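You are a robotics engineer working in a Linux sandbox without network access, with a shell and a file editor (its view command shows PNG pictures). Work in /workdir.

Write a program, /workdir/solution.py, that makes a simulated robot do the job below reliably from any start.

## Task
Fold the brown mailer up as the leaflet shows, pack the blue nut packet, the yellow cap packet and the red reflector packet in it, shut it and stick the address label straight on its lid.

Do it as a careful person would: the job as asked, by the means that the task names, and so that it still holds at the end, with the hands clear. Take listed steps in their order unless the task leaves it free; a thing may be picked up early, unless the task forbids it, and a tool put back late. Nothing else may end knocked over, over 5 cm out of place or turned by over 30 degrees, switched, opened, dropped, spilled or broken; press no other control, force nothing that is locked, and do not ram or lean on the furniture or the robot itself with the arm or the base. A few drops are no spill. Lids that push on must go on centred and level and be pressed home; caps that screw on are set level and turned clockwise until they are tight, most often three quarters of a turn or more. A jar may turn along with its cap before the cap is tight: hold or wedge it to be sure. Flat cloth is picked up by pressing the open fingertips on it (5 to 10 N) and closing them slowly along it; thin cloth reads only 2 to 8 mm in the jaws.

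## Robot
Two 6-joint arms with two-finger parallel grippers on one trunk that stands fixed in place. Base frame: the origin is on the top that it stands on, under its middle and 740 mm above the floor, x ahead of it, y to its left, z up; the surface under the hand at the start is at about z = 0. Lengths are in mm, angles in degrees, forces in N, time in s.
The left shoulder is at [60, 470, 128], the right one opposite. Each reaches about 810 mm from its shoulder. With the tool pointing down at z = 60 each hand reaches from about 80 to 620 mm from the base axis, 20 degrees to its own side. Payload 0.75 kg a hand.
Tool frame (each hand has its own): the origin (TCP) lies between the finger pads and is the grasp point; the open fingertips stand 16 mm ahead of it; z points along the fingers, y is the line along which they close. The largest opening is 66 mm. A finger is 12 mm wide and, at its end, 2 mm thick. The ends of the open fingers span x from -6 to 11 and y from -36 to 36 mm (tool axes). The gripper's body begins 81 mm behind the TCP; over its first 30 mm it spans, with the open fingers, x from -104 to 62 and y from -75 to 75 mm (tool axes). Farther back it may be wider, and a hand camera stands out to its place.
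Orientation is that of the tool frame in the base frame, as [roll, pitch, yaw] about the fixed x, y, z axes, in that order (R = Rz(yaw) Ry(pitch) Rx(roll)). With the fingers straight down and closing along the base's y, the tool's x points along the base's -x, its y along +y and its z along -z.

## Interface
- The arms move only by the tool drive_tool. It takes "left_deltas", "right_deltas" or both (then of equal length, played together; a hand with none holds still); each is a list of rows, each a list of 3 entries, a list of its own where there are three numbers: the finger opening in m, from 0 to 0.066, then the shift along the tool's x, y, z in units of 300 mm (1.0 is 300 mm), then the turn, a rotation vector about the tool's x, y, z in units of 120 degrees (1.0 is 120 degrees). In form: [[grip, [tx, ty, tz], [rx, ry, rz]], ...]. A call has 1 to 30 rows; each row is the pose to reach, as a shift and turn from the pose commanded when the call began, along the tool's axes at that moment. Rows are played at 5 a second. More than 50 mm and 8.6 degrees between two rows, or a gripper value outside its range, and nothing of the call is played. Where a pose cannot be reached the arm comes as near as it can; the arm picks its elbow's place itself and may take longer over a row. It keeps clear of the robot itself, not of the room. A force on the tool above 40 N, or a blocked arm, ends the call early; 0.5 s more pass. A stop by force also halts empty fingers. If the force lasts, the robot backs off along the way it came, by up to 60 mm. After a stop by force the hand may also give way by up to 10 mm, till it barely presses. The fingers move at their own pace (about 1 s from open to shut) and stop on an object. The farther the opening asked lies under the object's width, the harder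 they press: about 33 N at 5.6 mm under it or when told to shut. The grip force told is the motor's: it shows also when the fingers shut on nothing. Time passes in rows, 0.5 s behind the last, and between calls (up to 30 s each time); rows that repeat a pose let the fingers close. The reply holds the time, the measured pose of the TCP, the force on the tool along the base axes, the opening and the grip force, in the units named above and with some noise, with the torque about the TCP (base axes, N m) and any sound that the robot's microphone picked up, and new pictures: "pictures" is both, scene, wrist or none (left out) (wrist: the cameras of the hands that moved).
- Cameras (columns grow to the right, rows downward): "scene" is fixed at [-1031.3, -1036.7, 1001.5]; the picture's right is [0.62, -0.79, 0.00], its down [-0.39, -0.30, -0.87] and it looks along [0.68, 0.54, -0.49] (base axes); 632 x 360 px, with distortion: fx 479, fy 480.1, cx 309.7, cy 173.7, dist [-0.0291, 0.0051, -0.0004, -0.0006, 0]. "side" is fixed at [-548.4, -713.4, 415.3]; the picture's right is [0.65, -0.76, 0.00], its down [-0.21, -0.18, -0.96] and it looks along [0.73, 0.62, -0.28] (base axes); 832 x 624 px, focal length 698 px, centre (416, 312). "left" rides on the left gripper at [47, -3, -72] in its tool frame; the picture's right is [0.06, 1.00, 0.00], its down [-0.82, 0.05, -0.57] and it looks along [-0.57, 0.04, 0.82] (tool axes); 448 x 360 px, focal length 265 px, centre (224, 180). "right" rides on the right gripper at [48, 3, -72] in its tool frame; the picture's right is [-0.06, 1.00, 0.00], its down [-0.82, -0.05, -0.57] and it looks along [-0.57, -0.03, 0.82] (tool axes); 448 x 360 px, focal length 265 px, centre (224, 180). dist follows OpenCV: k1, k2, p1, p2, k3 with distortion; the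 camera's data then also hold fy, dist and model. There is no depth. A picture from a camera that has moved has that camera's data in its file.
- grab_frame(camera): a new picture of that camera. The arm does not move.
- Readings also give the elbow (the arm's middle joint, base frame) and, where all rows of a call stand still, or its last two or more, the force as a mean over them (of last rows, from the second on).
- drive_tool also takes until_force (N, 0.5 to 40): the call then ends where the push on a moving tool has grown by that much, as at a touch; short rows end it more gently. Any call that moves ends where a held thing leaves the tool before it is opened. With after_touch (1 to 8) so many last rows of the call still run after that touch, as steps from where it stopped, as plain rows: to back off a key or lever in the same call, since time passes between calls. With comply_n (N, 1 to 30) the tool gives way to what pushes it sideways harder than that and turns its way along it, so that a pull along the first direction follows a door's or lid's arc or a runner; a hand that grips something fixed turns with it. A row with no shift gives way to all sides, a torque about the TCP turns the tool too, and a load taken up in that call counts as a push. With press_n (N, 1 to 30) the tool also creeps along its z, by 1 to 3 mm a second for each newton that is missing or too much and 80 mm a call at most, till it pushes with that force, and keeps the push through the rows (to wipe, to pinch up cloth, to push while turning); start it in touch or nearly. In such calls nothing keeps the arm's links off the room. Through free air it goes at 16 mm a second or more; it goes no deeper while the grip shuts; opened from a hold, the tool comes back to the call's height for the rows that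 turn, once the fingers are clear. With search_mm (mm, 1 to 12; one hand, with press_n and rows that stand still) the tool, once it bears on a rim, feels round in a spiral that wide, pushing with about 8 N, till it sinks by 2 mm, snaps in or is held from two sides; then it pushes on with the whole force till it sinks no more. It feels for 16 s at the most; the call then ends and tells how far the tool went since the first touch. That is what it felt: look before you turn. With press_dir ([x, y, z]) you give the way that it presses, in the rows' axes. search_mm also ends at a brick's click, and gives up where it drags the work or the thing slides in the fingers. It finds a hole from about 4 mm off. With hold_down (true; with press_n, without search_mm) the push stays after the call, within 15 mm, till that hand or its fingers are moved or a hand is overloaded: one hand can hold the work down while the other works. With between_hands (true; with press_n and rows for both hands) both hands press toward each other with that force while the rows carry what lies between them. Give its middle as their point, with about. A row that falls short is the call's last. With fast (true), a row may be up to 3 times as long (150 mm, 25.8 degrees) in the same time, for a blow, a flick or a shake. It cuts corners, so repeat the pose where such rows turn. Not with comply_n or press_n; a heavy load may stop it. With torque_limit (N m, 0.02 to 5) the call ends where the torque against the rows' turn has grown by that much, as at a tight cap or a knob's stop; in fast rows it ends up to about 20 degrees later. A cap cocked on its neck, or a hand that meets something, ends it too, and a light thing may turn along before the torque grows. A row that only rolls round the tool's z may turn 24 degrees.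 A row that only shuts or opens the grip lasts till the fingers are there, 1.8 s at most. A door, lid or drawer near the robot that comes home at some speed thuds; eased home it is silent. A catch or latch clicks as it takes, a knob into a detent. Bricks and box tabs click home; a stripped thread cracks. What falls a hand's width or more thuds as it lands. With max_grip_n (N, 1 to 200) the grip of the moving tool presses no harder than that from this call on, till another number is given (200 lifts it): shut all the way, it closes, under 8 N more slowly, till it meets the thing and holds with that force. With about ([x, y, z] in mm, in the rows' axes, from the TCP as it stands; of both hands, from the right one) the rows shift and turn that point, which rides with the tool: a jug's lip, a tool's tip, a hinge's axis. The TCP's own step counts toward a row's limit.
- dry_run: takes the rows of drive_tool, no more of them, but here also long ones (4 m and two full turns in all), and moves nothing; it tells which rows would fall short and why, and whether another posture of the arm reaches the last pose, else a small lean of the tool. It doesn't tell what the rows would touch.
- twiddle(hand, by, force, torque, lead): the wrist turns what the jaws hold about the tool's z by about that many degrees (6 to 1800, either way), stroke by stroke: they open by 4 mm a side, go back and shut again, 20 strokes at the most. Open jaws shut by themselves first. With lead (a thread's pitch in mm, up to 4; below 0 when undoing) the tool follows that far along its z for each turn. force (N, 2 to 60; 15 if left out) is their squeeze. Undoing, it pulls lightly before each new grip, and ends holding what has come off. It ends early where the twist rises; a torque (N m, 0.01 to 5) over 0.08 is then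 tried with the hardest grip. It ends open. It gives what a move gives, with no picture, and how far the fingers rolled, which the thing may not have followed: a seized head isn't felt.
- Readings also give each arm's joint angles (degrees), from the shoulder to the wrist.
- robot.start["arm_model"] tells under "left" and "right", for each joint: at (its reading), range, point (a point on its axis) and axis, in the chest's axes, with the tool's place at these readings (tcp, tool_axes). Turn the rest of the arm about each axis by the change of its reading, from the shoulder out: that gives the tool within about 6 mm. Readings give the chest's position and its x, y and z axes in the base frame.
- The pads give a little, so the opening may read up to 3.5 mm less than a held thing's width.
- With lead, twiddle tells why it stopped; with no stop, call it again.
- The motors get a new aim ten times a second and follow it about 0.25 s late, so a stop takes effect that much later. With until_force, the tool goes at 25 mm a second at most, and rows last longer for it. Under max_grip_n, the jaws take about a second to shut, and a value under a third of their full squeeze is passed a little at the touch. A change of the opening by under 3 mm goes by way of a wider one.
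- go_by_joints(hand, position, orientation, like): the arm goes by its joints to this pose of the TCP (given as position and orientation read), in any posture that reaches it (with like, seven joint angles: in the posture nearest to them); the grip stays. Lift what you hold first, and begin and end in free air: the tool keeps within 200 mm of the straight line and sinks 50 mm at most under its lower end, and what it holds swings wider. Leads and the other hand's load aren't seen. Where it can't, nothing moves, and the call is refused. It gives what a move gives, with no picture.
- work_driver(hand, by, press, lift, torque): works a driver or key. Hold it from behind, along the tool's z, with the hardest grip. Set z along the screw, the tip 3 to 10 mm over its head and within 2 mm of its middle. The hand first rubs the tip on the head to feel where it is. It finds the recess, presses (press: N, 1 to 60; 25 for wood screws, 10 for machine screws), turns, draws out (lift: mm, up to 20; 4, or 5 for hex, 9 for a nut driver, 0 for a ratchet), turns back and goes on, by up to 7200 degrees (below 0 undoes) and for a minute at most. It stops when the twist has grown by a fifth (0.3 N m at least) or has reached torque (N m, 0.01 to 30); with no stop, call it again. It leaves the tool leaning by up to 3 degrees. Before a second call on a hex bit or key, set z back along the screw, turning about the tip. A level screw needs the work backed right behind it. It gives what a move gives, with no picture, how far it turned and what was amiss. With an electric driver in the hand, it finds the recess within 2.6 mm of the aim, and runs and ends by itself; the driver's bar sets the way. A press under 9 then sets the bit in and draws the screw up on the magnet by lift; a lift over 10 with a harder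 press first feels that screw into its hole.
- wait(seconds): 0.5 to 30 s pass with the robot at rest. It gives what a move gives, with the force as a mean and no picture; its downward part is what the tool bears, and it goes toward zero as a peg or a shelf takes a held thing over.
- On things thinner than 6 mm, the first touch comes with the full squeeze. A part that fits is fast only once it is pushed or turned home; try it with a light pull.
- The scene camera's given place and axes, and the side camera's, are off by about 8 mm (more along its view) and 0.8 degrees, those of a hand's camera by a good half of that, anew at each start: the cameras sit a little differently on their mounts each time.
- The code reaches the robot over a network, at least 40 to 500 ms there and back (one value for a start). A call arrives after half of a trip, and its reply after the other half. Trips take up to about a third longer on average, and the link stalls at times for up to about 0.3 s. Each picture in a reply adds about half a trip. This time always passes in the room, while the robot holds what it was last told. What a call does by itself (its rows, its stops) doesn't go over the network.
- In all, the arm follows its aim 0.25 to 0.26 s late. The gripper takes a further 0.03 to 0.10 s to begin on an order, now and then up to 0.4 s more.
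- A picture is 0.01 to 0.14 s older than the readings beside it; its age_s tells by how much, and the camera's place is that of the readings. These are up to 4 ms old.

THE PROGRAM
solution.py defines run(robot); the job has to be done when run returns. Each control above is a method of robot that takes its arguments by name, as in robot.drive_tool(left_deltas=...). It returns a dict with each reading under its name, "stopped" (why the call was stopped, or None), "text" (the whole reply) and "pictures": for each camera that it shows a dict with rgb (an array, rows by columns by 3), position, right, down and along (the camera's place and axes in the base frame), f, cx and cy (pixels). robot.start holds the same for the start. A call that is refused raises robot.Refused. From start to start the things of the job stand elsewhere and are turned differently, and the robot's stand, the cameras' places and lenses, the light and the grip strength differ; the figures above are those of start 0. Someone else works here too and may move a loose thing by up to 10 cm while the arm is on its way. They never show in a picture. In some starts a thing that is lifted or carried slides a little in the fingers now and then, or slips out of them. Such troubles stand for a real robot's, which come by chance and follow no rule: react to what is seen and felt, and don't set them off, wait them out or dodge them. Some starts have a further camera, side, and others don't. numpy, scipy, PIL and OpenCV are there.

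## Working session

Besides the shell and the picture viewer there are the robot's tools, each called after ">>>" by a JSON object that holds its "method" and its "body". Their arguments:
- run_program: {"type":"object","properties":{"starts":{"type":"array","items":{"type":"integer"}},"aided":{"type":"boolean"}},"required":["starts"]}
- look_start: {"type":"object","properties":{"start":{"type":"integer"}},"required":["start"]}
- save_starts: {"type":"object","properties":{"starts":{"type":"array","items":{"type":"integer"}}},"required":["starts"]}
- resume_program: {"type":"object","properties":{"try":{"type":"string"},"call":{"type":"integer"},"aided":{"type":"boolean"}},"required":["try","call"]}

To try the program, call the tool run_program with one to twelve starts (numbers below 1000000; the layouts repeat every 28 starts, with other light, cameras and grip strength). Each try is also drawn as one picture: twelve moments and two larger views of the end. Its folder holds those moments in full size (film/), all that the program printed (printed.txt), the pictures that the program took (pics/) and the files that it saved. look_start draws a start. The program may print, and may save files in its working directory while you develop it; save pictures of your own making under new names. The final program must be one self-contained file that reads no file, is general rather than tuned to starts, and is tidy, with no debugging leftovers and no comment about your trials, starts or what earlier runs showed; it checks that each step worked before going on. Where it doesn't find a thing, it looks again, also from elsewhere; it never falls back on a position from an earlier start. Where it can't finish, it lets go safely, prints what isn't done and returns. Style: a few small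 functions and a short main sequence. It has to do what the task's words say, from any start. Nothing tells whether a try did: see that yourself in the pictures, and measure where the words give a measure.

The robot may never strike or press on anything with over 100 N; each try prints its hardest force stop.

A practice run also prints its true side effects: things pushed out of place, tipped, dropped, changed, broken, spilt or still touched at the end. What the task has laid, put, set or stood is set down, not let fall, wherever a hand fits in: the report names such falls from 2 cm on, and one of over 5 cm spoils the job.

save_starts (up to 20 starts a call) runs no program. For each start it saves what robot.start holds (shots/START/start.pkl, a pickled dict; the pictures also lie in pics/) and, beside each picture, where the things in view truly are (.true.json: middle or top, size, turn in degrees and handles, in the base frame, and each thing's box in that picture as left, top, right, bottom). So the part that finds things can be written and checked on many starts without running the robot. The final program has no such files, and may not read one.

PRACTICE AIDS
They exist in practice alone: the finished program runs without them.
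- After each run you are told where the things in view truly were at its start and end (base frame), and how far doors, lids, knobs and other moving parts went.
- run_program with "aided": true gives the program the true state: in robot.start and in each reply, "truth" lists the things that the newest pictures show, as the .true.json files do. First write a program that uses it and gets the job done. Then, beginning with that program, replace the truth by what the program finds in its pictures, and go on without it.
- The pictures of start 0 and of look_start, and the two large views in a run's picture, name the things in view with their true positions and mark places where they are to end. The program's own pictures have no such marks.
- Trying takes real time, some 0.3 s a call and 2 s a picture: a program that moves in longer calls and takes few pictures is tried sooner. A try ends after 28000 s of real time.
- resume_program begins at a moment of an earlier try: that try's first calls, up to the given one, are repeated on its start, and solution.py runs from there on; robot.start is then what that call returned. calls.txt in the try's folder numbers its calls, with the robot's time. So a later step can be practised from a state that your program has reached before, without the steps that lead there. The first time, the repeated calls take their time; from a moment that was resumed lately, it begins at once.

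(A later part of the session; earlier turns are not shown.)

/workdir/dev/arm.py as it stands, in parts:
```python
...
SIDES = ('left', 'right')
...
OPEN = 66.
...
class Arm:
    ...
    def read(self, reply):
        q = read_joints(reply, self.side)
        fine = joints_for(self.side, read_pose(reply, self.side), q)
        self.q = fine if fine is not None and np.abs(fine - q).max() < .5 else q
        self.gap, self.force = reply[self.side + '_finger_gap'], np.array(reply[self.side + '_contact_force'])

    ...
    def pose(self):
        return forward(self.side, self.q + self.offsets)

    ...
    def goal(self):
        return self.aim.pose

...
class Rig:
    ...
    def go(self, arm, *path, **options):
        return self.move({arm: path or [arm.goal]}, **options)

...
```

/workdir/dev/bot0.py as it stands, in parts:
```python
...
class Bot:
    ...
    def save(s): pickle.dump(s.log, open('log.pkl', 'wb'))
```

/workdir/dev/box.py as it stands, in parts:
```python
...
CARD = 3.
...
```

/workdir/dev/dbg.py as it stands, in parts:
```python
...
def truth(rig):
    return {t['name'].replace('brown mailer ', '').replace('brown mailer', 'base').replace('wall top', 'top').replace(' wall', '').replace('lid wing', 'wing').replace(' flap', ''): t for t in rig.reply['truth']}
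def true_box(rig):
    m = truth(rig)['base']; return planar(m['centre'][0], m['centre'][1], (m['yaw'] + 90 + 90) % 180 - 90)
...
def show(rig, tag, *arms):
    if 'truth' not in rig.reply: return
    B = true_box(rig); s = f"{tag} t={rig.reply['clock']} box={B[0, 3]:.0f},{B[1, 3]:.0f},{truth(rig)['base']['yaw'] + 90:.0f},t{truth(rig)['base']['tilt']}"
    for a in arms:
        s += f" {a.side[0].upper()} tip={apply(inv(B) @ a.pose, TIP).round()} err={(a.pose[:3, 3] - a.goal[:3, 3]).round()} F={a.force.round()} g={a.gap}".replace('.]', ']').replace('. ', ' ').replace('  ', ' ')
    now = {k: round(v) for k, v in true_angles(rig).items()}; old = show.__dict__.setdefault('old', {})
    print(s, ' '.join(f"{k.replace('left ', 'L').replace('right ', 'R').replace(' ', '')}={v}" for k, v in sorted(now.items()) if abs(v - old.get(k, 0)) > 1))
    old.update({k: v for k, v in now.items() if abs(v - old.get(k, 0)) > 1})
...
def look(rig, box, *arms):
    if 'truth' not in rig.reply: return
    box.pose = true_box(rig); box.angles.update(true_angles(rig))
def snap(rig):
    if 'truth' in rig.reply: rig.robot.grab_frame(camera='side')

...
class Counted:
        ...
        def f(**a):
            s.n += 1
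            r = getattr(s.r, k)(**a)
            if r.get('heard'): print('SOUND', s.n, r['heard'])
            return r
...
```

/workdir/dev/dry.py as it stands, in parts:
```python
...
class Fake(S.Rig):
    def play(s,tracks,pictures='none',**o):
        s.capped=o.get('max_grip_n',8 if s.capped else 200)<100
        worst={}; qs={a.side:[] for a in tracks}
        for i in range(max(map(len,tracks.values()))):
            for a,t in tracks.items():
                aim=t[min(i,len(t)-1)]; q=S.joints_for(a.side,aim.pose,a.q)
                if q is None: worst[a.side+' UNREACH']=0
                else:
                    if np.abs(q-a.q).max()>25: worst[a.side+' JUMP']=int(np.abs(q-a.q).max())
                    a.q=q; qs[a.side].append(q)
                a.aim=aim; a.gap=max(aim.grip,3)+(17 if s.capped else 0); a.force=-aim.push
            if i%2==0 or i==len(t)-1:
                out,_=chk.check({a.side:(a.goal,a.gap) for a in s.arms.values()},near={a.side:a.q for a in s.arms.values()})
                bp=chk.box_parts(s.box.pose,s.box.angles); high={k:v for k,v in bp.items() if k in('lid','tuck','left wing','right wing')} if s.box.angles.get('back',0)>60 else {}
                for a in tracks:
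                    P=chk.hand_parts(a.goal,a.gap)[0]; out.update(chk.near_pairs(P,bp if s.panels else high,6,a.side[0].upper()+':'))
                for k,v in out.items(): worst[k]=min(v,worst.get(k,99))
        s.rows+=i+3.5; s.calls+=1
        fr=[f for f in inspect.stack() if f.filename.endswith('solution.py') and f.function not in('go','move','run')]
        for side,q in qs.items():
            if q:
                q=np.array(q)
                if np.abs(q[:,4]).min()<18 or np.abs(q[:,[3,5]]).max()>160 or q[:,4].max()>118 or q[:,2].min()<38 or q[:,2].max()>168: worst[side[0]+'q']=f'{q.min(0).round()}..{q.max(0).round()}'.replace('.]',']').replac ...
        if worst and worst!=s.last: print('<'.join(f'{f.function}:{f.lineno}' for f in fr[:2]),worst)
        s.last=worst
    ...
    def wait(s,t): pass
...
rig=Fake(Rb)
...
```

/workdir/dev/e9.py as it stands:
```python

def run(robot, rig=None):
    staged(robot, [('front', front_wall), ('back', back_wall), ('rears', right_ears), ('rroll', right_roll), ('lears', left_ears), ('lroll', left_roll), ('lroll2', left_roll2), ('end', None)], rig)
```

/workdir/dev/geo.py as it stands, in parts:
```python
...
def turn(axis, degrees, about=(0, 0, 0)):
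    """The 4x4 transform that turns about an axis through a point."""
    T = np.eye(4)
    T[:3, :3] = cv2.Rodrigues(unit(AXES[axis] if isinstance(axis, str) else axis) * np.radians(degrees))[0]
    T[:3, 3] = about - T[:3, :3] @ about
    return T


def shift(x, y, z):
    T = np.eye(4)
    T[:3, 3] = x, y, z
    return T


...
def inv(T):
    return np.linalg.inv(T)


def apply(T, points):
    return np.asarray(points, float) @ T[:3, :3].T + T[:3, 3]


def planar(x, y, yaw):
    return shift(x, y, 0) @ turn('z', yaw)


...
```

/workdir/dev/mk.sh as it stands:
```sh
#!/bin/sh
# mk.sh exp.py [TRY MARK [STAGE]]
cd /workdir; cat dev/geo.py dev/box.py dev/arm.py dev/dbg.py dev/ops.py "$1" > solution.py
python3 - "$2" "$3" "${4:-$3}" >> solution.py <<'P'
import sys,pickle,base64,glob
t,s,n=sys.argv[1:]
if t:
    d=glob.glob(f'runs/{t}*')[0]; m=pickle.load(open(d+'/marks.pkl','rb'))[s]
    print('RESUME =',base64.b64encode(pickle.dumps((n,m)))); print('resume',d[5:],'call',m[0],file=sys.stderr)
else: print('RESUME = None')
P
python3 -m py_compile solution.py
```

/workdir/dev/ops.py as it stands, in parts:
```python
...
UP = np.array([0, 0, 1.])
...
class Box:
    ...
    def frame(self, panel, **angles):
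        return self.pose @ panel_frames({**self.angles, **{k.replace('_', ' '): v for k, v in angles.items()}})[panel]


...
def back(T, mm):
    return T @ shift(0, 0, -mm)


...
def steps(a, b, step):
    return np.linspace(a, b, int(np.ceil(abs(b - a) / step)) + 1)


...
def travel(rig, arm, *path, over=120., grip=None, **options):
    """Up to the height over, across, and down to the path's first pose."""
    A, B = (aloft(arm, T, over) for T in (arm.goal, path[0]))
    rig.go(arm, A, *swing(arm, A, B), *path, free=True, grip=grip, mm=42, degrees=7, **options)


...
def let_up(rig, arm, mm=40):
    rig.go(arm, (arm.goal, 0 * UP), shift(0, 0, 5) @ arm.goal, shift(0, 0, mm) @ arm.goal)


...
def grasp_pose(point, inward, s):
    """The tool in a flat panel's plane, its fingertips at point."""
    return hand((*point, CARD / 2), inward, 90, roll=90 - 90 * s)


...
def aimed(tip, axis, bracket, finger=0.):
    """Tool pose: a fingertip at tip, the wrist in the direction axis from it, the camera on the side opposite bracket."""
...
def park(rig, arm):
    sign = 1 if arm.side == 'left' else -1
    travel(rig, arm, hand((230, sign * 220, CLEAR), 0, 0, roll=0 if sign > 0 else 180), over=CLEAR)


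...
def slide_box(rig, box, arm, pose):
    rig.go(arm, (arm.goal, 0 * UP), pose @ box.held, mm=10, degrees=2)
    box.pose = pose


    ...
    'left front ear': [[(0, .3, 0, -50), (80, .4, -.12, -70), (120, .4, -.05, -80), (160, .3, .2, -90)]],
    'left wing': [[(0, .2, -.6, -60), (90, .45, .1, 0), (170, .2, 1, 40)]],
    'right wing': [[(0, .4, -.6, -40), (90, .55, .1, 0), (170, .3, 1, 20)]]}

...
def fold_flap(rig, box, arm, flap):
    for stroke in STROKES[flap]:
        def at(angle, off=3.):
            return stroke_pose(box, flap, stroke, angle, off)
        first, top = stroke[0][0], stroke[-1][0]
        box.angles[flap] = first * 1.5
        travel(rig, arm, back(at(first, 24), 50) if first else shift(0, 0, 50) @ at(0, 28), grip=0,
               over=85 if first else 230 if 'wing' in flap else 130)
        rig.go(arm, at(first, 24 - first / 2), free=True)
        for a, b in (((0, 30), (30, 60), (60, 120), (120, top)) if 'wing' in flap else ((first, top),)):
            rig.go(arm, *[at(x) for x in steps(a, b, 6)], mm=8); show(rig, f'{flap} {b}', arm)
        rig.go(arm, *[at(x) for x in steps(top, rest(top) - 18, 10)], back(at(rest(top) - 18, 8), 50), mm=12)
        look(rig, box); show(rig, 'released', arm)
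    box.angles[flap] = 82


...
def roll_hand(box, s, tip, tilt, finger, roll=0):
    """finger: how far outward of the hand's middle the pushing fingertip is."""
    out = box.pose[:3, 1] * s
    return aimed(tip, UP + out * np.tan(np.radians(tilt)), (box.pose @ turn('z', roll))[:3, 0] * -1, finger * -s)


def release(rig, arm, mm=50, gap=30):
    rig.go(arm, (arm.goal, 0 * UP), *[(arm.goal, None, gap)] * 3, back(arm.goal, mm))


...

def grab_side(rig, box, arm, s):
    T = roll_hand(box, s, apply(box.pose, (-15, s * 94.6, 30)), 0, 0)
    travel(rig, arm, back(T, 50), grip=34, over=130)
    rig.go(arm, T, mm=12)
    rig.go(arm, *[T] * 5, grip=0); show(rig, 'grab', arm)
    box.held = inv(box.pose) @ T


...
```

```bash
cd /workdir; python3 - <<'E'
s=open('dev/ops.py').read()
s=s.replace("""    'left wing': [[(0, .2, -.6, -60), (90, .45, .1, 0), (170, .2, 1, 40)]],
    'right wing': [[(0, .4, -.6, -40), (90, .55, .1, 0), (170, .3, 1, 20)]]}""","""    'left wing': [[(0, .55, -.65, -15), (85, .55, .5, 0), (170, .6, 1.25, 65)]],
    'right wing': [[(0, .35, -.7, -25), (85, .6, .5, 20), (170, .8, 1.25, 75)]]}""")
s=s.replace('''def grab_side(rig, box, arm, s):
    T = roll_hand(box, s, apply(box.pose, (-15, s * 94.6, 30)), 0, 0)
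''','''def grab_side(rig, box, arm, s, x=-15, lean=0.):
    T = box.pose @ aimed((x, s * 94.6, 32), (-lean, 0, 1), (-1, 0, 0))
''')
s+='''

def pack(rig, box):
    L, R = rig.left, rig.right
    park(rig, L)
    slide_box(rig, box, R, planar(230, 50, 0))
    release(rig, R)
    things = {'blue': (17, -185, 3, 45), 'yellow': (28, -265, 7, 46), 'red': (120, -217, -83, 40)}
    for name, s in (('blue', 1), ('red', -1), ('yellow', 0)):
        x, y, yaw, width = things[name]
        yaw = (yaw + 60) % 180 - 60 + 180 * 0
        G = planar(x, y, yaw) @ aimed((0, 0, 16), UP, (1, 0, 0))
        travel(rig, R, shift(0, 0, 45) @ G, grip=width + 16, over=150)
        rig.go(R, G, mm=12)
        rig.go(R, *[G] * 5, grip=0, max_grip_n=15); show(rig, 'grip', R)
        look(rig, box)
        P = box.pose @ shift(-9, s * (78 - width), 0) @ turn('x', 20 * s, (0, 0, CARD + .5)) @ aimed((0, s * width / 2, CARD + 4.5), UP, (-1, 0, 0))
        travel(rig, R, shift(*(box.pose[:3, 1] * -6 * s)) @ shift(0, 0, 75) @ P, over=150)
        rig.go(R, shift(0, 0, 12) @ P, free=True, mm=20)
        rig.go(R, P, mm=4); show(rig, 'down', R)
        rig.go(R, *[P] * 4, back(P, 25), shift(0, 0, 70) @ back(P, 25), grip=width + 7, max_grip_n=200)
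        if 'truth' in rig.reply:
            snap(rig)
    park(rig, R)


def wings(rig, box):
    L, R = rig.left, rig.right
    look(rig, box)
    grab_side(rig, box, L, 1, -38, .4)
    rig.go(L, push=-10 * UP)
    look(rig, box)
    fold_flap(rig, box, R, 'right wing')
    rig.go(R, shift(-30, -60, 0) @ R.goal)
    grab_side(rig, box, R, -1, -38, .4)
    rig.go(R, push=-10 * UP)
    release(rig, L)
    look(rig, box)
    fold_flap(rig, box, L, 'left wing'); snap(rig)


def tuck(rig, box):
    L, R = rig.left, rig.right
    look(rig, box)
    G = grasp_pose((250, 45), 180 + 30, -1)
    def at(lid, angle):
        return box.frame('tuck', lid=lid, tuck=angle) @ G
    rig.go(L, shift(-30, 60, 0) @ L.goal)
    travel(rig, L, back(at(0, 20), 55), grip=44, over=260)
    rig.go(L, at(0, 20), mm=12)
    rig.go(L, *[L.goal] * 5, grip=0); show(rig, 'pinch', L)
    rig.go(L, *[at(0, a) for a in steps(20, 105, 5)]); show(rig, 'tuck', L)
    rig.go(L, *[at(a, np.interp(a, (0, 15, 50), (105, 60, 50))) for a in steps(0, 50, 2.5)]); show(rig, 'lid', L)
    rig.go(L, *[at(a, 56) for a in steps(50, 30, 4)])
    release(rig, L, 50, 24); show(rig, 'released', L)
    box.angles.update(lid=30, tuck=56)
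    release(rig, R); park(rig, R); snap(rig)


def shut(rig, box):
    L = rig.left
    look(rig, box)
    def at(lid, angle, rear=26, front=34):
        A = apply(box.frame('lid', lid=lid), (225 - rear, 0, 0))
        B = apply(box.frame('tuck', lid=lid, tuck=angle), (225 + front, 0, 0))
        side = box.pose[:3, 1]
        return aimed((A + B) / 2, np.cross(side, B - A), -side), None, np.linalg.norm(B - A)
    lid, angle, shut = box.angles['lid'], box.angles['tuck'], 180 - box.angles['back']
    T, _, gap = at(lid, angle)
    travel(rig, L, back(T, 40), grip=gap, over=230)
    rig.go(L, T, mm=10); show(rig, 'astride', L)
    def way(a):
        return at(a, np.interp(a, (lid, shut - 32), (angle, 114)))
    for a, b in ((lid, 45), (45, shut - 32), (shut - 32, shut - 21)):
        rig.go(L, *[way(x) for x in steps(a, b, 2)]); show(rig, 'closing', L); snap(rig)
    def press(a, gap=OPEN):
        return aimed(apply(box.frame('lid', lid=a), (199, 0, 0)), box.pose[:3, :3] @ (.1, 0, 1), -box.pose[:3, 1], gap / 2 * FS), None, gap
    FS = np.sign(L.goal[:3, 1] @ box.pose[:3, 0])
    rig.go(L, *[press(shut - 21, g) for g in steps(L.aim.grip, OPEN, 6)]); show(rig, 'opened', L)
    rig.go(L, *[press(a) for a in steps(shut - 21, shut, 2)]); show(rig, 'down', L)
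    rig.go(L, push=-10 * UP); show(rig, 'pressed', L)
    let_up(rig, L, 90); show(rig, 'up', L); rig.wait(3); show(rig, 'later'); snap(rig)
'''
open('dev/ops.py','w').write(s)
s=open('dev/e9.py').read().replace("('end'","('pack', pack), ('wings', wings), ('tuck', tuck), ('shut', shut), ('end'"); open('dev/e9.py','w').write(s)
s=open('dev/dry.py').read()
s=s.replace("if worst and worst!=s.last:","if worst and worst!=s.last and (len(sys.argv)<2 or any(f.function in sys.argv[1:] for f in fr)):")
open('dev/dry.py','w').write(s)
E
sh dev/mk.sh dev/e9.py; python3 dev/dry.py pack wings tuck shut 2>&1 | cut -c1-230
```

```text
travel:456<park:573 {'L:cam/tuck': 4}
travel:456<pack:779 {'R:cam/tuck': 2}
pack:780<staged:390 {'R:f+/board': 4, 'R:f-/board': 4}
travel:456<pack:784 {'R:cam/tuck': -4}
pack:787<staged:390 {'R:cam/tuck': -1}
travel:456<pack:779 {'R:cam/tuck': -4, 'R:f-/feeder': 13}
pack:780<staged:390 {'R:f-/feeder': 4, 'R:f+/board': 4, 'R:f-/board': 4}
pack:781<staged:390 {'R:f+/board': 4, 'R:f-/board': 4}
travel:456<pack:784 {'R:cam/tuck': -2, 'rq': '[  74  -16   37   -6   57 -108]..[ 77  50 132   0 117 -20]'}
pack:787<staged:390 {'R:cam/tuck': -1, 'rq': '[  74   50   30   -6   98 -108]..[  74   52   52   -6  118 -106]'}
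travel:456<pack:779 {'R:cam/tuck': 1, 'rq': '[  74  -27   38   -6   59 -108]..[ 98  45 141   0 117  91]'}
pack:780<staged:390 {'R:f+/board': 4, 'R:f-/board': 4}
travel:456<pack:784 {'R:cam/tuck': -1}
pack:787<staged:390 {'R:cam/tuck': -1}
travel:456<park:573 {'R:cam/tuck': 3, 'rq': '[  56   -9   38   -0   95 -107]..[ 73  37  89   0 112 -34]'}
fold_flap:623<wings:799 {'R:f+/right wing': -8, 'R:f-/right wing': -7}
fold_flap:623<wings:799 {'R:f+/right wing': 3, 'R:f-/right wing': -9}
fold_flap:623<wings:799 {'R:f+/lid': 5, 'R:f-/lid': 4}
grab_side:738<wings:801 {'R:bracket/block': 11, 'R:f+/feeder': 13}
grab_side:739<wings:801 {'R:bracket/block': 12}
fold_flap:623<wings:805 {'R:bracket/block': 12, 'L:f+/left wing': -7, 'L:f-/left wing': -8}
fold_flap:623<wings:805 {'R:bracket/block': 12, 'L:f+/left wing': -8, 'L:f-/left wing': 4}
fold_flap:623<wings:805 {'R:bracket/block': 12}
fold_flap:623<wings:805 {'R:bracket/block': 12, 'LR:bracket/rail': 16, 'L:f+/lid': 4, 'L:f-/lid': 5}
tuck:814<staged:390 {'R:bracket/block': 12}
tuck:817<staged:390 {'R:bracket/block': 12, 'L:f+/tuck': 5, 'L:f-/tuck': -5}
tuck:818<staged:390 {'R:bracket/block': 12, 'L:f+/tuck': -8, 'L:f-/tuck': -5, 'L:f-/left wing': -3, 'LR:bracket/rail': 17}
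tuck:819<staged:390 {'R:bracket/block': 12, 'LR:bracket/rail': 17, 'L:f-/left wing': -3}
tuck:820<staged:390 {'R:bracket/block': 12}
release:644<tuck:823 {'R:bracket/block': 11, 'R:cam/tuck': -5, 'R:cam/right wing': 5}
travel:456<shut:836 {'L:f-/tuck': -4, 'lq': '[-106   -8   38  -30   75  -47]..[-54  38 138  95 121  29]'}
shut:837<staged:390 {'L:f+/lid': 0, 'L:f-/tuck': 0}
shut:841<staged:390 {'L:f+/lid': -4, 'L:f-/tuck': -4, 'L:f+/tuck': -3}
shut:841<staged:390 {'L:f+/lid': -7, 'L:f+/tuck': -7, 'L:f-/tuck': 3}
shut:841<staged:390 {'L:f+/tuck': -10}
shut:845<staged:390 {'L:f+/tuck': -11, 'L:cam/tuck': 1, 'L:f+/lid': -7}
shut:846<staged:390 {'L:f+/lid': -7, 'L:f+/tuck': -6, 'L:cam/tuck': -10, 'L:rail/lid': -3, 'L:rail/tuck': -6, 'L:bracket/tuck': 3}
shut:847<staged:390 {'L:rail/lid': -3, 'L:rail/tuck': -6, 'L:bracket/tuck': 3, 'L:cam/tuck': -10, 'L:f+/lid': 0, 'L:f+/tuck': 1}
let_up:474<shut:848 {'L:rail/lid': -3, 'L:rail/tuck': -6, 'L:bracket/tuck': 3, 'L:cam/tuck': -10, 'L:f+/lid': -1, 'L:f+/tuck': -1}
calls 205 sim s 514.9
```

```bash
cd /workdir; python3 - <<'E'
s=open('dev/ops.py').read()
s=s.replace("""        travel(rig, R, shift(*(box.pose[:3, 1] * -6 * s)) @ shift(0, 0, 75) @ P, over=150)
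""","""        door = [shift(*box.pose[:3, :3] @ v) @ P for v in ((-20, -8 * s, 88), (0, -6 * s, 70))]
        travel(rig, R, *door, over=120)
""").replace("back(P, 25), shift(0, 0, 70) @ back(P, 25), grip","back(P, 20), *door[::-1], grip")
s=s.replace("planar(230, 50, 0)","planar(238, 45, 0)").replace("-38, .4)","-38, .33)").replace("grasp_pose((250, 45)","grasp_pose((250, 35)")
s=s.replace("    park(rig, L)\n    slide_box(rig, box, R, planar(238","    rig.go(L, shift(-30, 60, 0) @ L.goal); park(rig, L)\n    slide_box(rig, box, R, planar(238")
s=s.replace("""            snap(rig)
    park(rig, R)

""","""            print([(k[:3], apply(inv(true_box(rig)), t['centre']).round(), t['yaw'], t['tilt']) for k, t in truth(rig).items() if 'packet' in k])
    rig.go(R, shift(-30, 0, 40) @ R.goal); park(rig, R); rig.robot.grab_frame(camera='left') if 'truth' in rig.reply else 0

""")
open('dev/ops.py','w').write(s)
E
sh dev/mk.sh dev/e9.py; python3 dev/dry.py pack 2>&1 | cut -c1-230; sh dev/mk.sh dev/e9.py 039 end pack
```

```text
release:644<pack:773 {'R:f+/feeder': 10}
travel:456<pack:779 {'R:cam/tuck': 2}
pack:780<staged:390 {'R:f+/board': 4, 'R:f-/board': 4}
travel:456<pack:785 {'R:cam/tuck': 3}
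pack:788<staged:390 {'R:cam/tuck': 3}
travel:456<pack:779 {'R:f-/feeder': 13}
pack:780<staged:390 {'R:f-/feeder': 4, 'R:f+/board': 4, 'R:f-/board': 4}
pack:781<staged:390 {'R:f+/board': 4, 'R:f-/board': 4}
travel:456<pack:785 {'R:cam/tuck': 3}
pack:788<staged:390 {'R:cam/tuck': 3}
travel:456<pack:779 {'rq': '[  75  -27   38   -6   59 -107]..[ 98  45 141   0 117  91]'}
pack:780<staged:390 {'R:f+/board': 4, 'R:f-/board': 4}
travel:456<pack:785 {'R:cam/tuck': 6}
pack:788<staged:390 {'R:cam/tuck': 6}
travel:456<park:573 {'rq': '[  56   -9   38   -0   98 -103]..[ 77  34  89   0 112 -34]'}
calls 207 sim s 519.5resume 039_start0 call 173
```

>>> {"method": "resume_program", "body": {"try": "039_start0", "call": 173, "aided": true}}

```text
start 0: the program crashed; ended at 626 s after 71 calls; force stops 2, the hardest at 64 N; side effects: none; picture: runs/040_start0/film.png
truly, at the start (base frame, mm): brown mailer middle [102.0, 191.0, 2.0], turned -83.0 degrees; blue nut packet middle [17.0, -185.0, 20.0], turned 3.0 degrees; brown mailer inside top [106.0, 192.0, 3.0], turned -83.0 degrees; yellow cap packet middle [28.0, -265.0, 20.0], turned 7.0 degrees; red reflector packet middle [120.0, -217.0, 20.0], turned -83.0 degrees; address label middle [217.0, -209.0, 87.0], turned -85.0 degrees; brown mailer right lid wing middle [284.0, 103.0, 2.0], turned to 0.0 degrees (shut 90.0, open 0.0); brown mailer right back ear middle [200.0, 82.0, 2.0], turned to 0.0 degrees (shut 90.0, open 0.0); brown mailer right inner wall middle [124.0, -1.0, 2.0], turned to 0.0 degrees (shut 90.0, open 0.0); label feeder middle [260.0, -206.0, 49.0], turned -85.0 degrees; brown mailer right wall top middle [120.0, 31.0, 2.0], turned to 0.0 degrees (shut 90.0, open 0.0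); brown mailer right outer wall middle [116.0, 64.0, 2.0], turned to -0.0 degrees (shut 90.0, open 0.0); brown mailer lid middle [271.0, 211.0, 2.0], turned to -0.0 degrees (shut 90.0, open 0.0); mailer leaflet middle [520.0, 153.0, 133.0], turned -94.0 degrees; brown mailer back wall middle [187.0, 201.0, 2.0], turned to -0.0 degrees (shut 90.0, open 0.0); brown mailer tuck flap middle [351.0, 220.0, 2.0], turned to -0.0 degrees (shut 90.0, open 0.0)
truly, at the end (base frame, mm): brown mailer middle [282.0, 50.0, 2.0], turned -65.0 degrees; blue nut packet middle [252.0, 106.0, 11.0], turned -156.0 degrees; yellow cap packet middle [270.0, 51.0, 11.0], turned -156.0 degrees; red reflector packet middle [299.0, -5.0, 11.0], turned 24.0 degrees; address label middle [217.0, -209.0, 87.0], turned -85.0 degrees; brown mailer tuck flap middle [255.0, 38.0, 164.0], turned to 21.6 degrees (shut 90.0, open 0.0); brown mailer lid middle [304.0, 60.0, 105.0], turned to 34.4 degrees (shut 90.0, open 0.0); brown mailer front wall middle [231.0, 26.0, 31.0], turned to 89.6 degrees (shut 90.0, open 0.0); brown mailer right lid wing middle [350.0, -38.0, 107.0], turned to -2.9 degrees (shut 90.0, open 0.0); brown mailer right wall top middle [323.0, -36.0, 61.0], turned to 88.9 degrees (shut 90.0, open 0.0); brown mailer left lid wing middle [257.0, 159.0, 106.0], turned to 0.5 degrees (shut 90.0, open 0.0); brown mailer right front ear middle [294.0, -49.0, 30.0], turned to 89.5 degrees (shut 90.0, open 0.0); mailer leaflet middle [520.0, 153.0, 133.0], turned -94.0 degrees; label feeder middle [260.0, -206.0, 49.0], turned -85.0 degrees; brown mailer right inner wall middle [321.0, -32.0, 32.0], turned to 90.4 degrees (shut 90.0, open 0.0); brown mailer right outer wall middle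 [324.0, -39.0, 31.0], turned to 89.5 degrees (shut 90.0, open 0.0)
truly, parts that move: brown mailer right lid wing turns from 90 (shut) to 0 (open) degrees: 0 at the start, -6.7 to 11.5 on the way, -2.9 at the end; brown mailer right back ear turns from 90 (shut) to 0 (open) degrees: 0 at the start, 0 to 0 on the way, 0 at the end; brown mailer right inner wall turns from 90 (shut) to 0 (open) degrees: 0 at the start, 0 to 97.8 on the way, 90.4 at the end; brown mailer right wall top turns from 90 (shut) to 0 (open) degrees: 0 at the start, 0 to 88.9 on the way, 88.9 at the end; brown mailer right outer wall turns from 90 (shut) to 0 (open) degrees: -0 at the start, -0 to 90.4 on the way, 89.5 at the end; brown mailer lid turns from 90 (shut) to 0 (open) degrees: -0 at the start, -0.3 to 63.8 on the way, 34.4 at the end; brown mailer back wall turns from 90 (shut) to 0 (open) degrees: -0 at the start, -0 to 91.3 on the way, 91.1 at the end; brown mailer tuck flap turns from 90 (shut) to 0 (open) degrees: -0 at the start, -0 to 25 on the way, 21.6 at the end
-0 -3 5] F=[ 2 -2 -1] g=0.0 Linner=85 Ltop=95 Lwing=0 lid=34
== tuck 230
pinch t=599.2 box=247,48,31,t0 L tip=[ 65 34 197] err=[-0 -1 3] F=[ 0 -0 2] g=0.0 Rfrontear=90 Rwing=-3 tuck=19
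tuck t=603.7 box=282,50,25,t0 L tip=[ 5 50 185] err=[-4 -5 21] F=[-2 -1 18] g=0.0 lid=48 tuck=25
lid t=605.2 box=282,50,25,t0 L tip=[ 5 51 178] err=[70 41 43] F=[0 4 6] g=0.0 
released t=609.9 box=282,50,25,t0 L tip=[-10 75 206] err=[69 41 35] F=[ 0 1 -2] g=24.0 lid=34 tuck=22
stopped in row 5 (left hand): the arm was blocked (hand on the other arm); the commanded pose is now the measured one
== shut 241
Traceback (most recent call last):
  File "solution.py", line 852, in run
    staged(robot, [('front', front_wall), ('back', back_wall), ('rears', right_ears), ('rroll', right_roll), ('lears', left_ears), ('lroll', left_roll), ('lroll2', left_roll2), ('pack', pack), ('wings', wings), ('tuck', tuck), ('shut', shut), ('end', None)], rig)
    ~~~~~~^^^^^^^^^^^^^^^^^^^^^^^^^^^^^^^^^^^^^^^^^^^^^^^^^^^^^^^^^^^^^^^^^^^^^^^^^^^^^^^^^^^^^^^^^^^^^^^^^^^^^^^^^^^^^^^^^^^^^^^^^^^^^^^^^^^^^^^^^^^^^^^^^^^^^^^^^^^^^^^^^^^^^^^^^^^^^^^^^^^^^^^^^^^^^^^^^^^^^^^^^^^^^^^^^^^^^^^^^^^^^^^^^^^^^^^^^^^^^^^^^^^^^^^^^^^^^
  File "solution.py", line 390, in staged
    if f: f(rig, box)
          ~^^^^^^^^^^
  File "solution.py", line 838, in shut
    rig.go(L, T, mm=10); show(rig, 'astride', L)
    ~~~~~~^^^^^^^^^^^^^
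  File "solution.py", line 323, in go
    return self.move({arm: path or [arm.goal]}, **options)
           ~~~~~~~~~^^^^^^^^^^^^^^^^^^^^^^^^^^^^^^^^^^^^^^
  File "solution.py", line 316, in move
    stopped = self.play({arm: arm.track(path, grip, push, mm, degrees) for arm, path in paths.items()}, **options)
  File "solution.py", line 293, in play
    stopped = self.take(self.robot.drive_tool(pictures=pictures if last else 'none', **rows, **options))['stopped']
                        ~~~~~~~~~~~~~~~~~~~~~^^^^^^^^^^^^^^^^^^^^^^^^^^^^^^^^^^^^^^^^^^^^^^^^^^^^^^^^^^
  File "solution.py", line 370, in f
    r = getattr(s.r, k)(**a)
Refused: row 1 steps farther than a row can; nothing moved
```

```bash
cd /workdir; head -32 runs/040_start0/printed.txt | cut -c1-210; ls runs/040_start0/pics
```

```text
== pack 173
grip t=448.9 box=238,46,1,t0 R tip=[-225 -228  15] err=[ 1 -1 -1] F=[0 1 6] g=44.4 Linner=95 Louter=90 Ltop=84 Rinner=97 Router=90 Rtop=82 tuck=20
down t=461.5 box=238,46,1,t0 R tip=[-9 54 15] err=[ 0 1 -0] F=[-0 -1 2] g=44.4 back=85 front=91 Lbackear=90 Lfrontear=90
[('blu', array([-7., 55., 11.]), -179.0, 0), ('yel', array([-214., -307.,   20.]), 7.0, 0), ('red', array([-122., -261.,   20.]), -83.0, 0)]
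grip t=473.0 box=237,46,1,t0 R tip=[-122 -262  14] err=[-0 -1 -2] F=[ 1 -0 4] g=38.9 
down t=481.1 box=237,46,1,t0 R tip=[ -9 -55 14] err=[ 0 0 -0] F=[0 1 1] g=38.9 
[('blu', array([-7., 55., 11.]), -179.0, 0), ('yel', array([-214., -307.,   20.]), 7.0, 0), ('red', array([ -8., -56.,  11.]), 0.0, 0)]
grip t=497.3 box=237,46,1,t0 R tip=[-216 -309  13] err=[-1 -2 -3] F=[ 0 -1 1] g=44.6 
down t=509.6 box=237,46,1,t0 R tip=[-8 0 7] err=[ 1 0 -1] F=[-0 1 1] g=44.6 
[('blu', array([-7., 57., 11.]), -179.0, 0), ('yel', array([-10.,   1.,  11.]), -179.0, 0), ('red', array([ -8., -56.,  11.]), 0.0, 0)]
== wings 205
grab t=530.5 box=240,34,1,t1 L tip=[-39 95 48] err=[ 2 -10 15] F=[-2 -0 25] g=8.9 
right wing 30 t=539.0 box=238,34,0,t1 R tip=[ 60 -122 103] err=[ 5 -3 -5] F=[5 1 0] g=0.0 Rwing=11
right wing 60 t=542.2 box=238,33,-1,t1 R tip=[ 50 -110 108] err=[ 7 -4 -2] F=[ 3 -0 0] g=0.0 
right wing 120 t=545.7 box=237,34,-1,t0 R tip=[ 44 -71 113] err=[ 5 -1 3] F=[ 1 -4 3] g=0.0 Lwing=-2 lid=40 Rinner=95 Rtop=84 Rwing=-4
right wing 170 t=548.6 box=238,34,-1,t0 R tip=[ 65 -49 115] err=[3 0 7] F=[-3 -8 10] g=0.0 back=91 Ltop=86 Rwing=-7
released t=553.3 box=234,32,-3,t0 R tip=[ 41 -127 148] err=[-1 -0 -5] F=[ 2 2 -0] g=0.0 lid=21 Rwing=2
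stopped in row 5 (right hand): the force on the tool passed its limit at 64 N (the readings are from after the stop); the commanded pose is now the measured one
stopped in row 3 (right hand): the force on the tool passed its limit at 46 N (the readings are from after the stop); the commanded pose is now the measured one
grab t=562.3 box=239,36,-1,t0 R tip=[-51 -95 63] err=[0 0 0] F=[-1 -1 4] g=5.5 
left wing 30 t=576.4 box=240,35,-1,t0 L tip=[ 37 118 106] err=[ 1 -2 5] F=[ 3 -3 -0] g=0.0 Lwing=4
left wing 60 t=578.5 box=233,36,3,t0 L tip=[ 37 100 102] err=[ 1 -4 6] F=[ 1 -2 0] g=0.0 Lwing=8
left wing 120 t=581.6 box=249,33,17,t0 L tip=[ 32 61 108] err=[ 2 -4 12] F=[-0 4 6] g=0.0 Linner=88 Ltop=92 Lwing=-5 lid=56 Rinner=93 Rtop=86 tuck=11
left wing 170 t=584.5 box=266,28,20,t0 L tip=[ 30 43 115] err=[-3 -6 12] F=[-1 4 4] g=0.0 Lwing=-10 lid=64 Rinner=91 Rtop=89 tuck=16
released t=589.8 box=247,48,31,t0 L tip=[ 52 102 139] err=[-0 -3 5] F=[ 2 -2 -1] g=0.0 Linner=85 Ltop=95 Lwing=0 lid=34
== tuck 230
pinch t=599.2 box=247,48,31,t0 L tip=[ 65 34 197] err=[-0 -1 3] F=[ 0 -0 2] g=0.0 Rfrontear=90 Rwing=-3 tuck=19
tuck t=603.7 box=282,50,25,t0 L tip=[ 5 50 185] err=[-4 -5 21] F=[-2 -1 18] g=0.0 lid=48 tuck=25
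lid t=605.2 box=282,50,25,t0 L tip=[ 5 51 178] err=[70 41 43] F=[0 4 6] g=0.0 
released t=609.9 box=282,50,25,t0 L tip=[-10 75 206] err=[69 41 35] F=[ 0 1 -2] g=24.0 lid=34 tuck=22
stopped in row 5 (left hand): the arm was blocked (hand on the other arm); the commanded pose is now the measured one
== shut 241
221_side.json
221_side.png
256_left.json
256_left.png
284_side.json
284_side.png
295_side.json
295_side.png
```

```bash
cd /workdir
python3 - <<'E'
s=open('dev/ops.py').read()
s=s.replace("""    'left wing': [[(0, .55, -.65, -15), (85, .55, .5, 0), (170, .6, 1.25, 65)]],
    'right wing': [[(0, .35, -.7, -25), (85, .6, .5, 20), (170, .8, 1.25, 75)]]}""","""    'left wing': [[(48, .6, .2, 0), (85, .55, .5, 0), (170, .6, 1.25, 65)]],
    'right wing': [[(48, .6, .2, 10), (85, .6, .5, 20), (170, .8, 1.25, 75)]]}""")
s=s.replace("over=85 if first else 230 if 'wing' in flap else 130)","over=85 if first else 130)").replace("(((0, 30), (30, 60), (60, 120), (120, top))","(((first, 120), (120, top))")
s=s.replace("aimed((x, s * 94.6, 32), (-lean, 0, 1)","aimed((x, s * 94.6, 32 + 25 * lean), (-lean, 0, 1)")
a=s.index('def wings'); b=s.index('def shut')
s=s[:a]+'''def bend_wing(rig, box, arm, s):
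    flap = SIDES[s < 0] + ' wing'
    G = aimed((187, s * 117, CARD / 2), (1, s * .55, 0), (0, -s, 0))
    def at(angle):
        return box.frame(flap, **{flap: angle}) @ G
    travel(rig, arm, back(at(0), 50), grip=30, over=230)
    rig.go(arm, at(0), mm=12)
    rig.go(arm, *[at(0)] * 4, grip=0); show(rig, 'pinch', arm)
    for a, b in ((0, 30), (30, 110)):
        rig.go(arm, *[at(x) for x in steps(a, b, 5)]); show(rig, f'wing {b}', arm)
    rig.go(arm, *[at(x) for x in steps(110, 61, 6)])
    release(rig, arm, 45, 20)
    rig.go(arm, shift(*box.pose[:3, 1] * s * 40) @ arm.goal)
    look(rig, box); show(rig, 'released', arm)
    fold_flap(rig, box, arm, flap)
    rig.go(arm, shift(*box.pose[:3, :3] @ (-30, s * 40, 0)) @ arm.goal)


def wings(rig, box):
    L, R = rig.left, rig.right
    look(rig, box)
    grab_side(rig, box, L, 1)
    rig.go(L, push=-10 * UP)
    look(rig, box)
    bend_wing(rig, box, R, -1)


def wings2(rig, box):
    L, R = rig.left, rig.right
    grab_side(rig, box, R, -1, -28, .4)
    rig.go(R, push=-10 * UP)
    release(rig, L)
    rig.go(L, shift(-30, 60, 0) @ L.goal)
    look(rig, box)
    bend_wing(rig, box, L, 1); snap(rig)


def tuck(rig, box):
    L, R = rig.left, rig.right
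    look(rig, box)
    G = grasp_pose((250, 35), 180 + 30, -1)
    def at(lid, angle):
        return box.frame('tuck', lid=lid, tuck=angle) @ G
    travel(rig, L, back(at(0, 20), 55), grip=44, over=260)
    rig.go(L, at(0, 20), mm=12)
    rig.go(L, *[L.goal] * 5, grip=0); show(rig, 'pinch', L)
    rig.go(L, *[at(0, a) for a in steps(20, 105, 5)]); show(rig, 'tuck', L)
    rig.go(L, *[at(0, a) for a in steps(105, 45, 6)])
    release(rig, R); rig.go(R, shift(-30, -60, 0) @ R.goal); park(rig, R)
    for a, b in ((0, 25), (25, 55)):
        rig.go(L, *[(at(x, 45), -7 * UP) for x in steps(a, b, 2.5)]); show(rig, 'lid', L)
    rig.go(L, *[(at(a, 56), 0 * UP) for a in steps(50, 33, 4)])
    release(rig, L, 50, 24); show(rig, 'released', L)
    box.angles.update(lid=33, tuck=56); snap(rig)


'''+s[b:]
open('dev/ops.py','w').write(s)
s=open('dev/e9.py').read().replace("('tuck'","('wings2', wings2), ('tuck'"); open('dev/e9.py','w').write(s)
s=open('dev/dry.py').read()
s=s.replace("high={k:v for k,v in bp.items() if k in('lid','tuck','left wing','right wing')}","high={k:v for k,v in bp.items() if k in('lid','tuck','left wing','right wing','front')}")
open('dev/dry.py','w').write(s)
E
sh dev/mk.sh dev/e9.py; python3 dev/dry.py wings wings2 tuck 2>&1 | cut -c1-230; sh dev/mk.sh dev/e9.py 040 wings
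```

```text
travel:456<grab_side:737 {'L:cam/tuck': 2}
bend_wing:801<wings:818 {'R:f+/right wing': 0, 'R:f-/right wing': 0}
bend_wing:803<wings:818 {'R:f+/right wing': 0, 'R:f-/right wing': -4}
bend_wing:803<wings:818 {'R:f-/right wing': 3}
fold_flap:623<bend_wing:808 {'R:f+/right wing': -5, 'R:f-/right wing': -9}
fold_flap:623<bend_wing:808 {'R:f+/right wing': -11, 'R:f-/right wing': -5, 'R:f+/lid': 5, 'R:f-/lid': 4}
fold_flap:624<bend_wing:808 {'R:f+/lid': 5, 'R:f+/right wing': -11, 'R:f-/lid': 4, 'R:f-/right wing': -9}
grab_side:738<wings2:823 {'R:f+/feeder': 8, 'R:f-/front': 2}
grab_side:739<wings2:823 {'R:f+/front': 4, 'R:f-/front': 2}
bend_wing:801<wings2:828 {'L:f+/left wing': 0, 'L:f-/left wing': 0}
bend_wing:803<wings2:828 {'L:f+/left wing': -4, 'L:f-/left wing': 0}
bend_wing:803<wings2:828 {'L:f+/left wing': 3}
fold_flap:623<bend_wing:808 {'L:f+/left wing': -9, 'L:f-/left wing': -4}
fold_flap:623<bend_wing:808 {'L:f+/left wing': -6, 'L:f-/left wing': -7, 'LR:bracket/rail': 13, 'L:f+/lid': 4, 'L:f-/lid': 5}
fold_flap:624<bend_wing:808 {'LR:bracket/rail': 13, 'L:f+/lid': 4, 'L:f-/lid': 5, 'L:f-/left wing': -7, 'L:f+/left wing': -9}
tuck:839<staged:390 {'L:f+/tuck': 5, 'L:f-/tuck': -5}
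tuck:840<staged:390 {'L:f+/tuck': -8, 'L:f-/tuck': -5, 'LR:bracket/rail': 10, 'L:f-/left wing': 4}
tuck:841<staged:390 {'LR:bracket/rail': 10, 'L:f-/left wing': 4, 'L:f+/tuck': -7, 'L:f-/tuck': 4}
release:644<tuck:842 {'R:f+/front': 4, 'R:f-/front': 2, 'R:f+/feeder': 10}
tuck:844<staged:390 {'L:f+/tuck': -7, 'L:f-/tuck': 4}
calls 223 sim s 551.1resume 040_start0 call 205
```

```bash
cd /workdir; sed -i 's/grab_side(rig, box, R, -1, -28, .4)/grab_side(rig, box, R, -1, -24, .4)/' dev/ops.py; sh dev/mk.sh dev/e9.py 040 wings
```

```text
resume 040_start0 call 205
```

>>> {"method": "resume_program", "body": {"try": "040_start0", "call": 205, "aided": true}}

```text
start 0: the program ran to its end; ended at 702 s after 67 calls; force stops 0; side effects: none; picture: runs/041_start0/film.png
truly, at the start (base frame, mm): brown mailer middle [102.0, 191.0, 2.0], turned -83.0 degrees; blue nut packet middle [17.0, -185.0, 20.0], turned 3.0 degrees; brown mailer inside top [106.0, 192.0, 3.0], turned -83.0 degrees; yellow cap packet middle [28.0, -265.0, 20.0], turned 7.0 degrees; red reflector packet middle [120.0, -217.0, 20.0], turned -83.0 degrees; address label middle [217.0, -209.0, 87.0], turned -85.0 degrees; brown mailer right lid wing middle [284.0, 103.0, 2.0], turned to 0.0 degrees (shut 90.0, open 0.0); brown mailer right back ear middle [200.0, 82.0, 2.0], turned to 0.0 degrees (shut 90.0, open 0.0); brown mailer right inner wall middle [124.0, -1.0, 2.0], turned to 0.0 degrees (shut 90.0, open 0.0); label feeder middle [260.0, -206.0, 49.0], turned -85.0 degrees; brown mailer right wall top middle [120.0, 31.0, 2.0], turned to 0.0 degrees (shut 90.0, open 0.0); brown mailer right outer wall middle [116.0, 64.0, 2.0], turned to -0.0 degrees (shut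 90.0, open 0.0); brown mailer lid middle [271.0, 211.0, 2.0], turned to -0.0 degrees (shut 90.0, open 0.0); mailer leaflet middle [520.0, 153.0, 133.0], turned -94.0 degrees; brown mailer back wall middle [187.0, 201.0, 2.0], turned to -0.0 degrees (shut 90.0, open 0.0); brown mailer tuck flap middle [351.0, 220.0, 2.0], turned to -0.0 degrees (shut 90.0, open 0.0)
truly, at the end (base frame, mm): brown mailer middle [263.0, 37.0, 2.0], turned -90.0 degrees; blue nut packet middle [255.0, 101.0, 11.0], turned 179.0 degrees; yellow cap packet middle [251.0, 40.0, 11.0], turned 179.0 degrees; red reflector packet middle [254.0, -22.0, 11.0], turned -1.0 degrees; address label middle [217.0, -209.0, 87.0], turned -85.0 degrees; brown mailer tuck flap middle [207.0, 38.0, 126.0], turned to 41.7 degrees (shut 90.0, open 0.0); brown mailer lid middle [276.0, 37.0, 94.0], turned to 52.3 degrees (shut 90.0, open 0.0); brown mailer front wall middle [207.0, 38.0, 31.0], turned to 90.6 degrees (shut 90.0, open 0.0); brown mailer left lid wing middle [263.0, 125.0, 78.0], turned to 87.9 degrees (shut 90.0, open 0.0); brown mailer right lid wing middle [261.0, -50.0, 78.0], turned to 88.9 degrees (shut 90.0, open 0.0); brown mailer left wall top middle [264.0, 132.0, 61.0], turned to 82.6 degrees (shut 90.0, open 0.0); brown mailer right wall top middle [262.0, -58.0, 61.0], turned to 80.9 degrees (shut 90.0, open 0.0); brown mailer left inner wall middle [264.0, 128.0, 32.0], turned to 96.7 degrees (shut 90.0, open 0.0); brown mailer left outer wall middle [264.0, 136.0, 31.0], turned to 89.6 degrees (shut 90.0, open 0.0); brown mailer right inner wall middle [262.0, -54.0, 33.0], turned to 98.3 degrees (shut 90.0, open 0.0); brown mailer right outer wall middle [262.0, -61.0,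 31.0], turned to 89.6 degrees (shut 90.0, open 0.0)
truly, parts that move: brown mailer right lid wing turns from 90 (shut) to 0 (open) degrees: 0 at the start, -0.2 to 168.9 on the way, 88.9 at the end; brown mailer right back ear turns from 90 (shut) to 0 (open) degrees: 0 at the start, 0 to 0 on the way, 0 at the end; brown mailer right inner wall turns from 90 (shut) to 0 (open) degrees: 0 at the start, 0 to 98.3 on the way, 98.3 at the end; brown mailer right wall top turns from 90 (shut) to 0 (open) degrees: 0 at the start, 0 to 83.6 on the way, 80.9 at the end; brown mailer right outer wall turns from 90 (shut) to 0 (open) degrees: -0 at the start, -0 to 90.4 on the way, 89.6 at the end; brown mailer lid turns from 90 (shut) to 0 (open) degrees: -0 at the start, -3.1 to 88.6 on the way, 52.3 at the end; brown mailer back wall turns from 90 (shut) to 0 (open) degrees: -0 at the start, -0 to 88 on the way, 88 at the end; brown mailer tuck flap turns from 90 (shut) to 0 (open) degrees: -0 at the start, -0 to 104.4 on the way, 41.7 at the end
 -1 -1] F=[-1 -6 -1] g=1.9 Rwing=109
released t=549.8 box=237,46,1,t0 R tip=[ 25 -151 173] err=[-3 1 -2] F=[1 3 0] g=19.7 Rwing=56
right wing 120 t=560.1 box=237,46,1,t0 R tip=[ 32 -71 110] err=[-1 0 -0] F=[-1 -4 1] g=0.0 Router=90 Rwing=122
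right wing 170 t=563.0 box=237,46,1,t0 R tip=[ 55 -49 106] err=[-3 2 -1] F=[-2 -4 0] g=0.0 lid=-3 Rwing=169
released t=567.4 box=238,46,1,t0 R tip=[ 22 -130 148] err=[-1 1 -4] F=[ 1 3 -0] g=0.0 Rwing=89
== wings2 223
grab t=577.3 box=238,46,1,t0 R tip=[-23 -95 39] err=[ 1 -1 -3] F=[-1 -2 9] g=8.4 
pinch t=593.2 box=238,46,1,t0 L tip=[ 70 117 128] err=[-0 -0 -3] F=[1 1 4] g=1.9 
wing 30 t=595.5 box=238,46,1,t0 L tip=[ 55 113 130] err=[ 0 -0 -3] F=[ 1 -0 2] g=1.9 Lwing=29
wing 110 t=599.8 box=238,46,1,t0 L tip=[ 41 76 132] err=[-1 -1 -2] F=[-2 3 -3] g=1.9 Lwing=109 lid=-1
released t=606.2 box=238,46,1,t0 L tip=[ 29 150 172] err=[-0 -2 -3] F=[ 2 -3 1] g=19.7 Lwing=56
left wing 120 t=616.4 box=238,46,1,t0 L tip=[ 35 72 109] err=[ 0 1 -2] F=[-1 4 -0] g=0.0 Lwing=122
left wing 170 t=619.2 box=239,46,0,t0 L tip=[ 57 52 106] err=[-0 0 -1] F=[-2 4 1] g=0.0 Lwing=168 lid=-3
released t=624.3 box=239,46,0,t0 L tip=[ 23 131 151] err=[ 1 -0 -2] F=[ 0 -0 -3] g=0.0 Lwing=88
== tuck 244
pinch t=633.0 box=239,46,0,t0 L tip=[ 69 34 194] err=[ 1 -1 1] F=[-0 1 4] g=1.9 lid=-1
tuck t=637.5 box=240,46,0,t0 L tip=[ 48 34 166] err=[ 0 -1 1] F=[-2 0 2] g=1.9 tuck=104
lid t=655.3 box=239,48,0,t0 L tip=[ 7 33 177] err=[ 2 -0 3] F=[-1 0 11] g=1.9 back=88 lid=16 tuck=53
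lid t=658.8 box=246,46,-1,t0 L tip=[-54 33 127] err=[-1 -1 -3] F=[-2 2 6] g=1.9 lid=53 tuck=44
released t=663.5 box=249,46,0,t0 L tip=[-66 59 164] err=[-0 -1 -2] F=[ 0 -3 -1] g=23.8 lid=26 tuck=54
== shut 257
astride t=675.3 box=253,38,1,t0 L tip=[ 1  9 152] err=[ 0 1 -2] F=[ 5 -6 2] g=55.0 tuck=52
closing t=678.9 box=255,38,1,t0 L tip=[-29  7 121] err=[-3 -1 -0] F=[ 0 -5 3] g=45.6 lid=49 tuck=73
closing t=682.7 box=266,38,0,t0 L tip=[-47  7 96] err=[-4 -0 1] F=[-1 -2 2] g=35.5 lid=66
closing t=685.5 box=269,38,0,t0 L tip=[-55  9 79] err=[-4 1 1] F=[-0 1 3] g=35.8 lid=75 tuck=71
opened t=690.0 box=266,38,-1,t0 L tip=[-67  8 94] err=[ 1 1 -1] F=[ 3 -5 1] g=65.8 tuck=53
down t=693.3 box=265,38,-1,t0 L tip=[-73  8 70] err=[1 1 5] F=[0 1 9] g=65.5 lid=88 tuck=41
pressed t=694.7 box=265,38,-1,t0 L tip=[-73  8 68] err=[1 1 3] F=[-1 1 15] g=65.5 tuck=28
up t=697.0 box=263,37,0,t0 L tip=[-72  8 152] err=[-0 -1 -3] F=[ 0 -2 -1] g=65.8 lid=52 tuck=42
later t=700.8 box=263,37,0,t0 
== end 272
```

```bash
cd /workdir
ls runs/041_start0/pics; python3 - <<'E'
import glob
from PIL import Image
fs=sorted(glob.glob('/workdir/runs/041_start0/pics/*side.png'))
ims=[Image.open(f).convert('RGB').crop((300,170,560,400)).resize((520,460),Image.LANCZOS) for f in fs[-6:]]
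W=Image.new('RGB',(520*3,460*2))
for i,m in enumerate(ims): W.paste(m,((i%3)*520,(i//3)*460))
W.save('/workdir/pics/m.png')
E
```

```text
258_left.json
258_left.png
301_side.json
301_side.png
315_side.json
315_side.png
320_side.json
320_side.png
322_side.json
322_side.png
324_side.json
324_side.png
331_side.json
331_side.png
```

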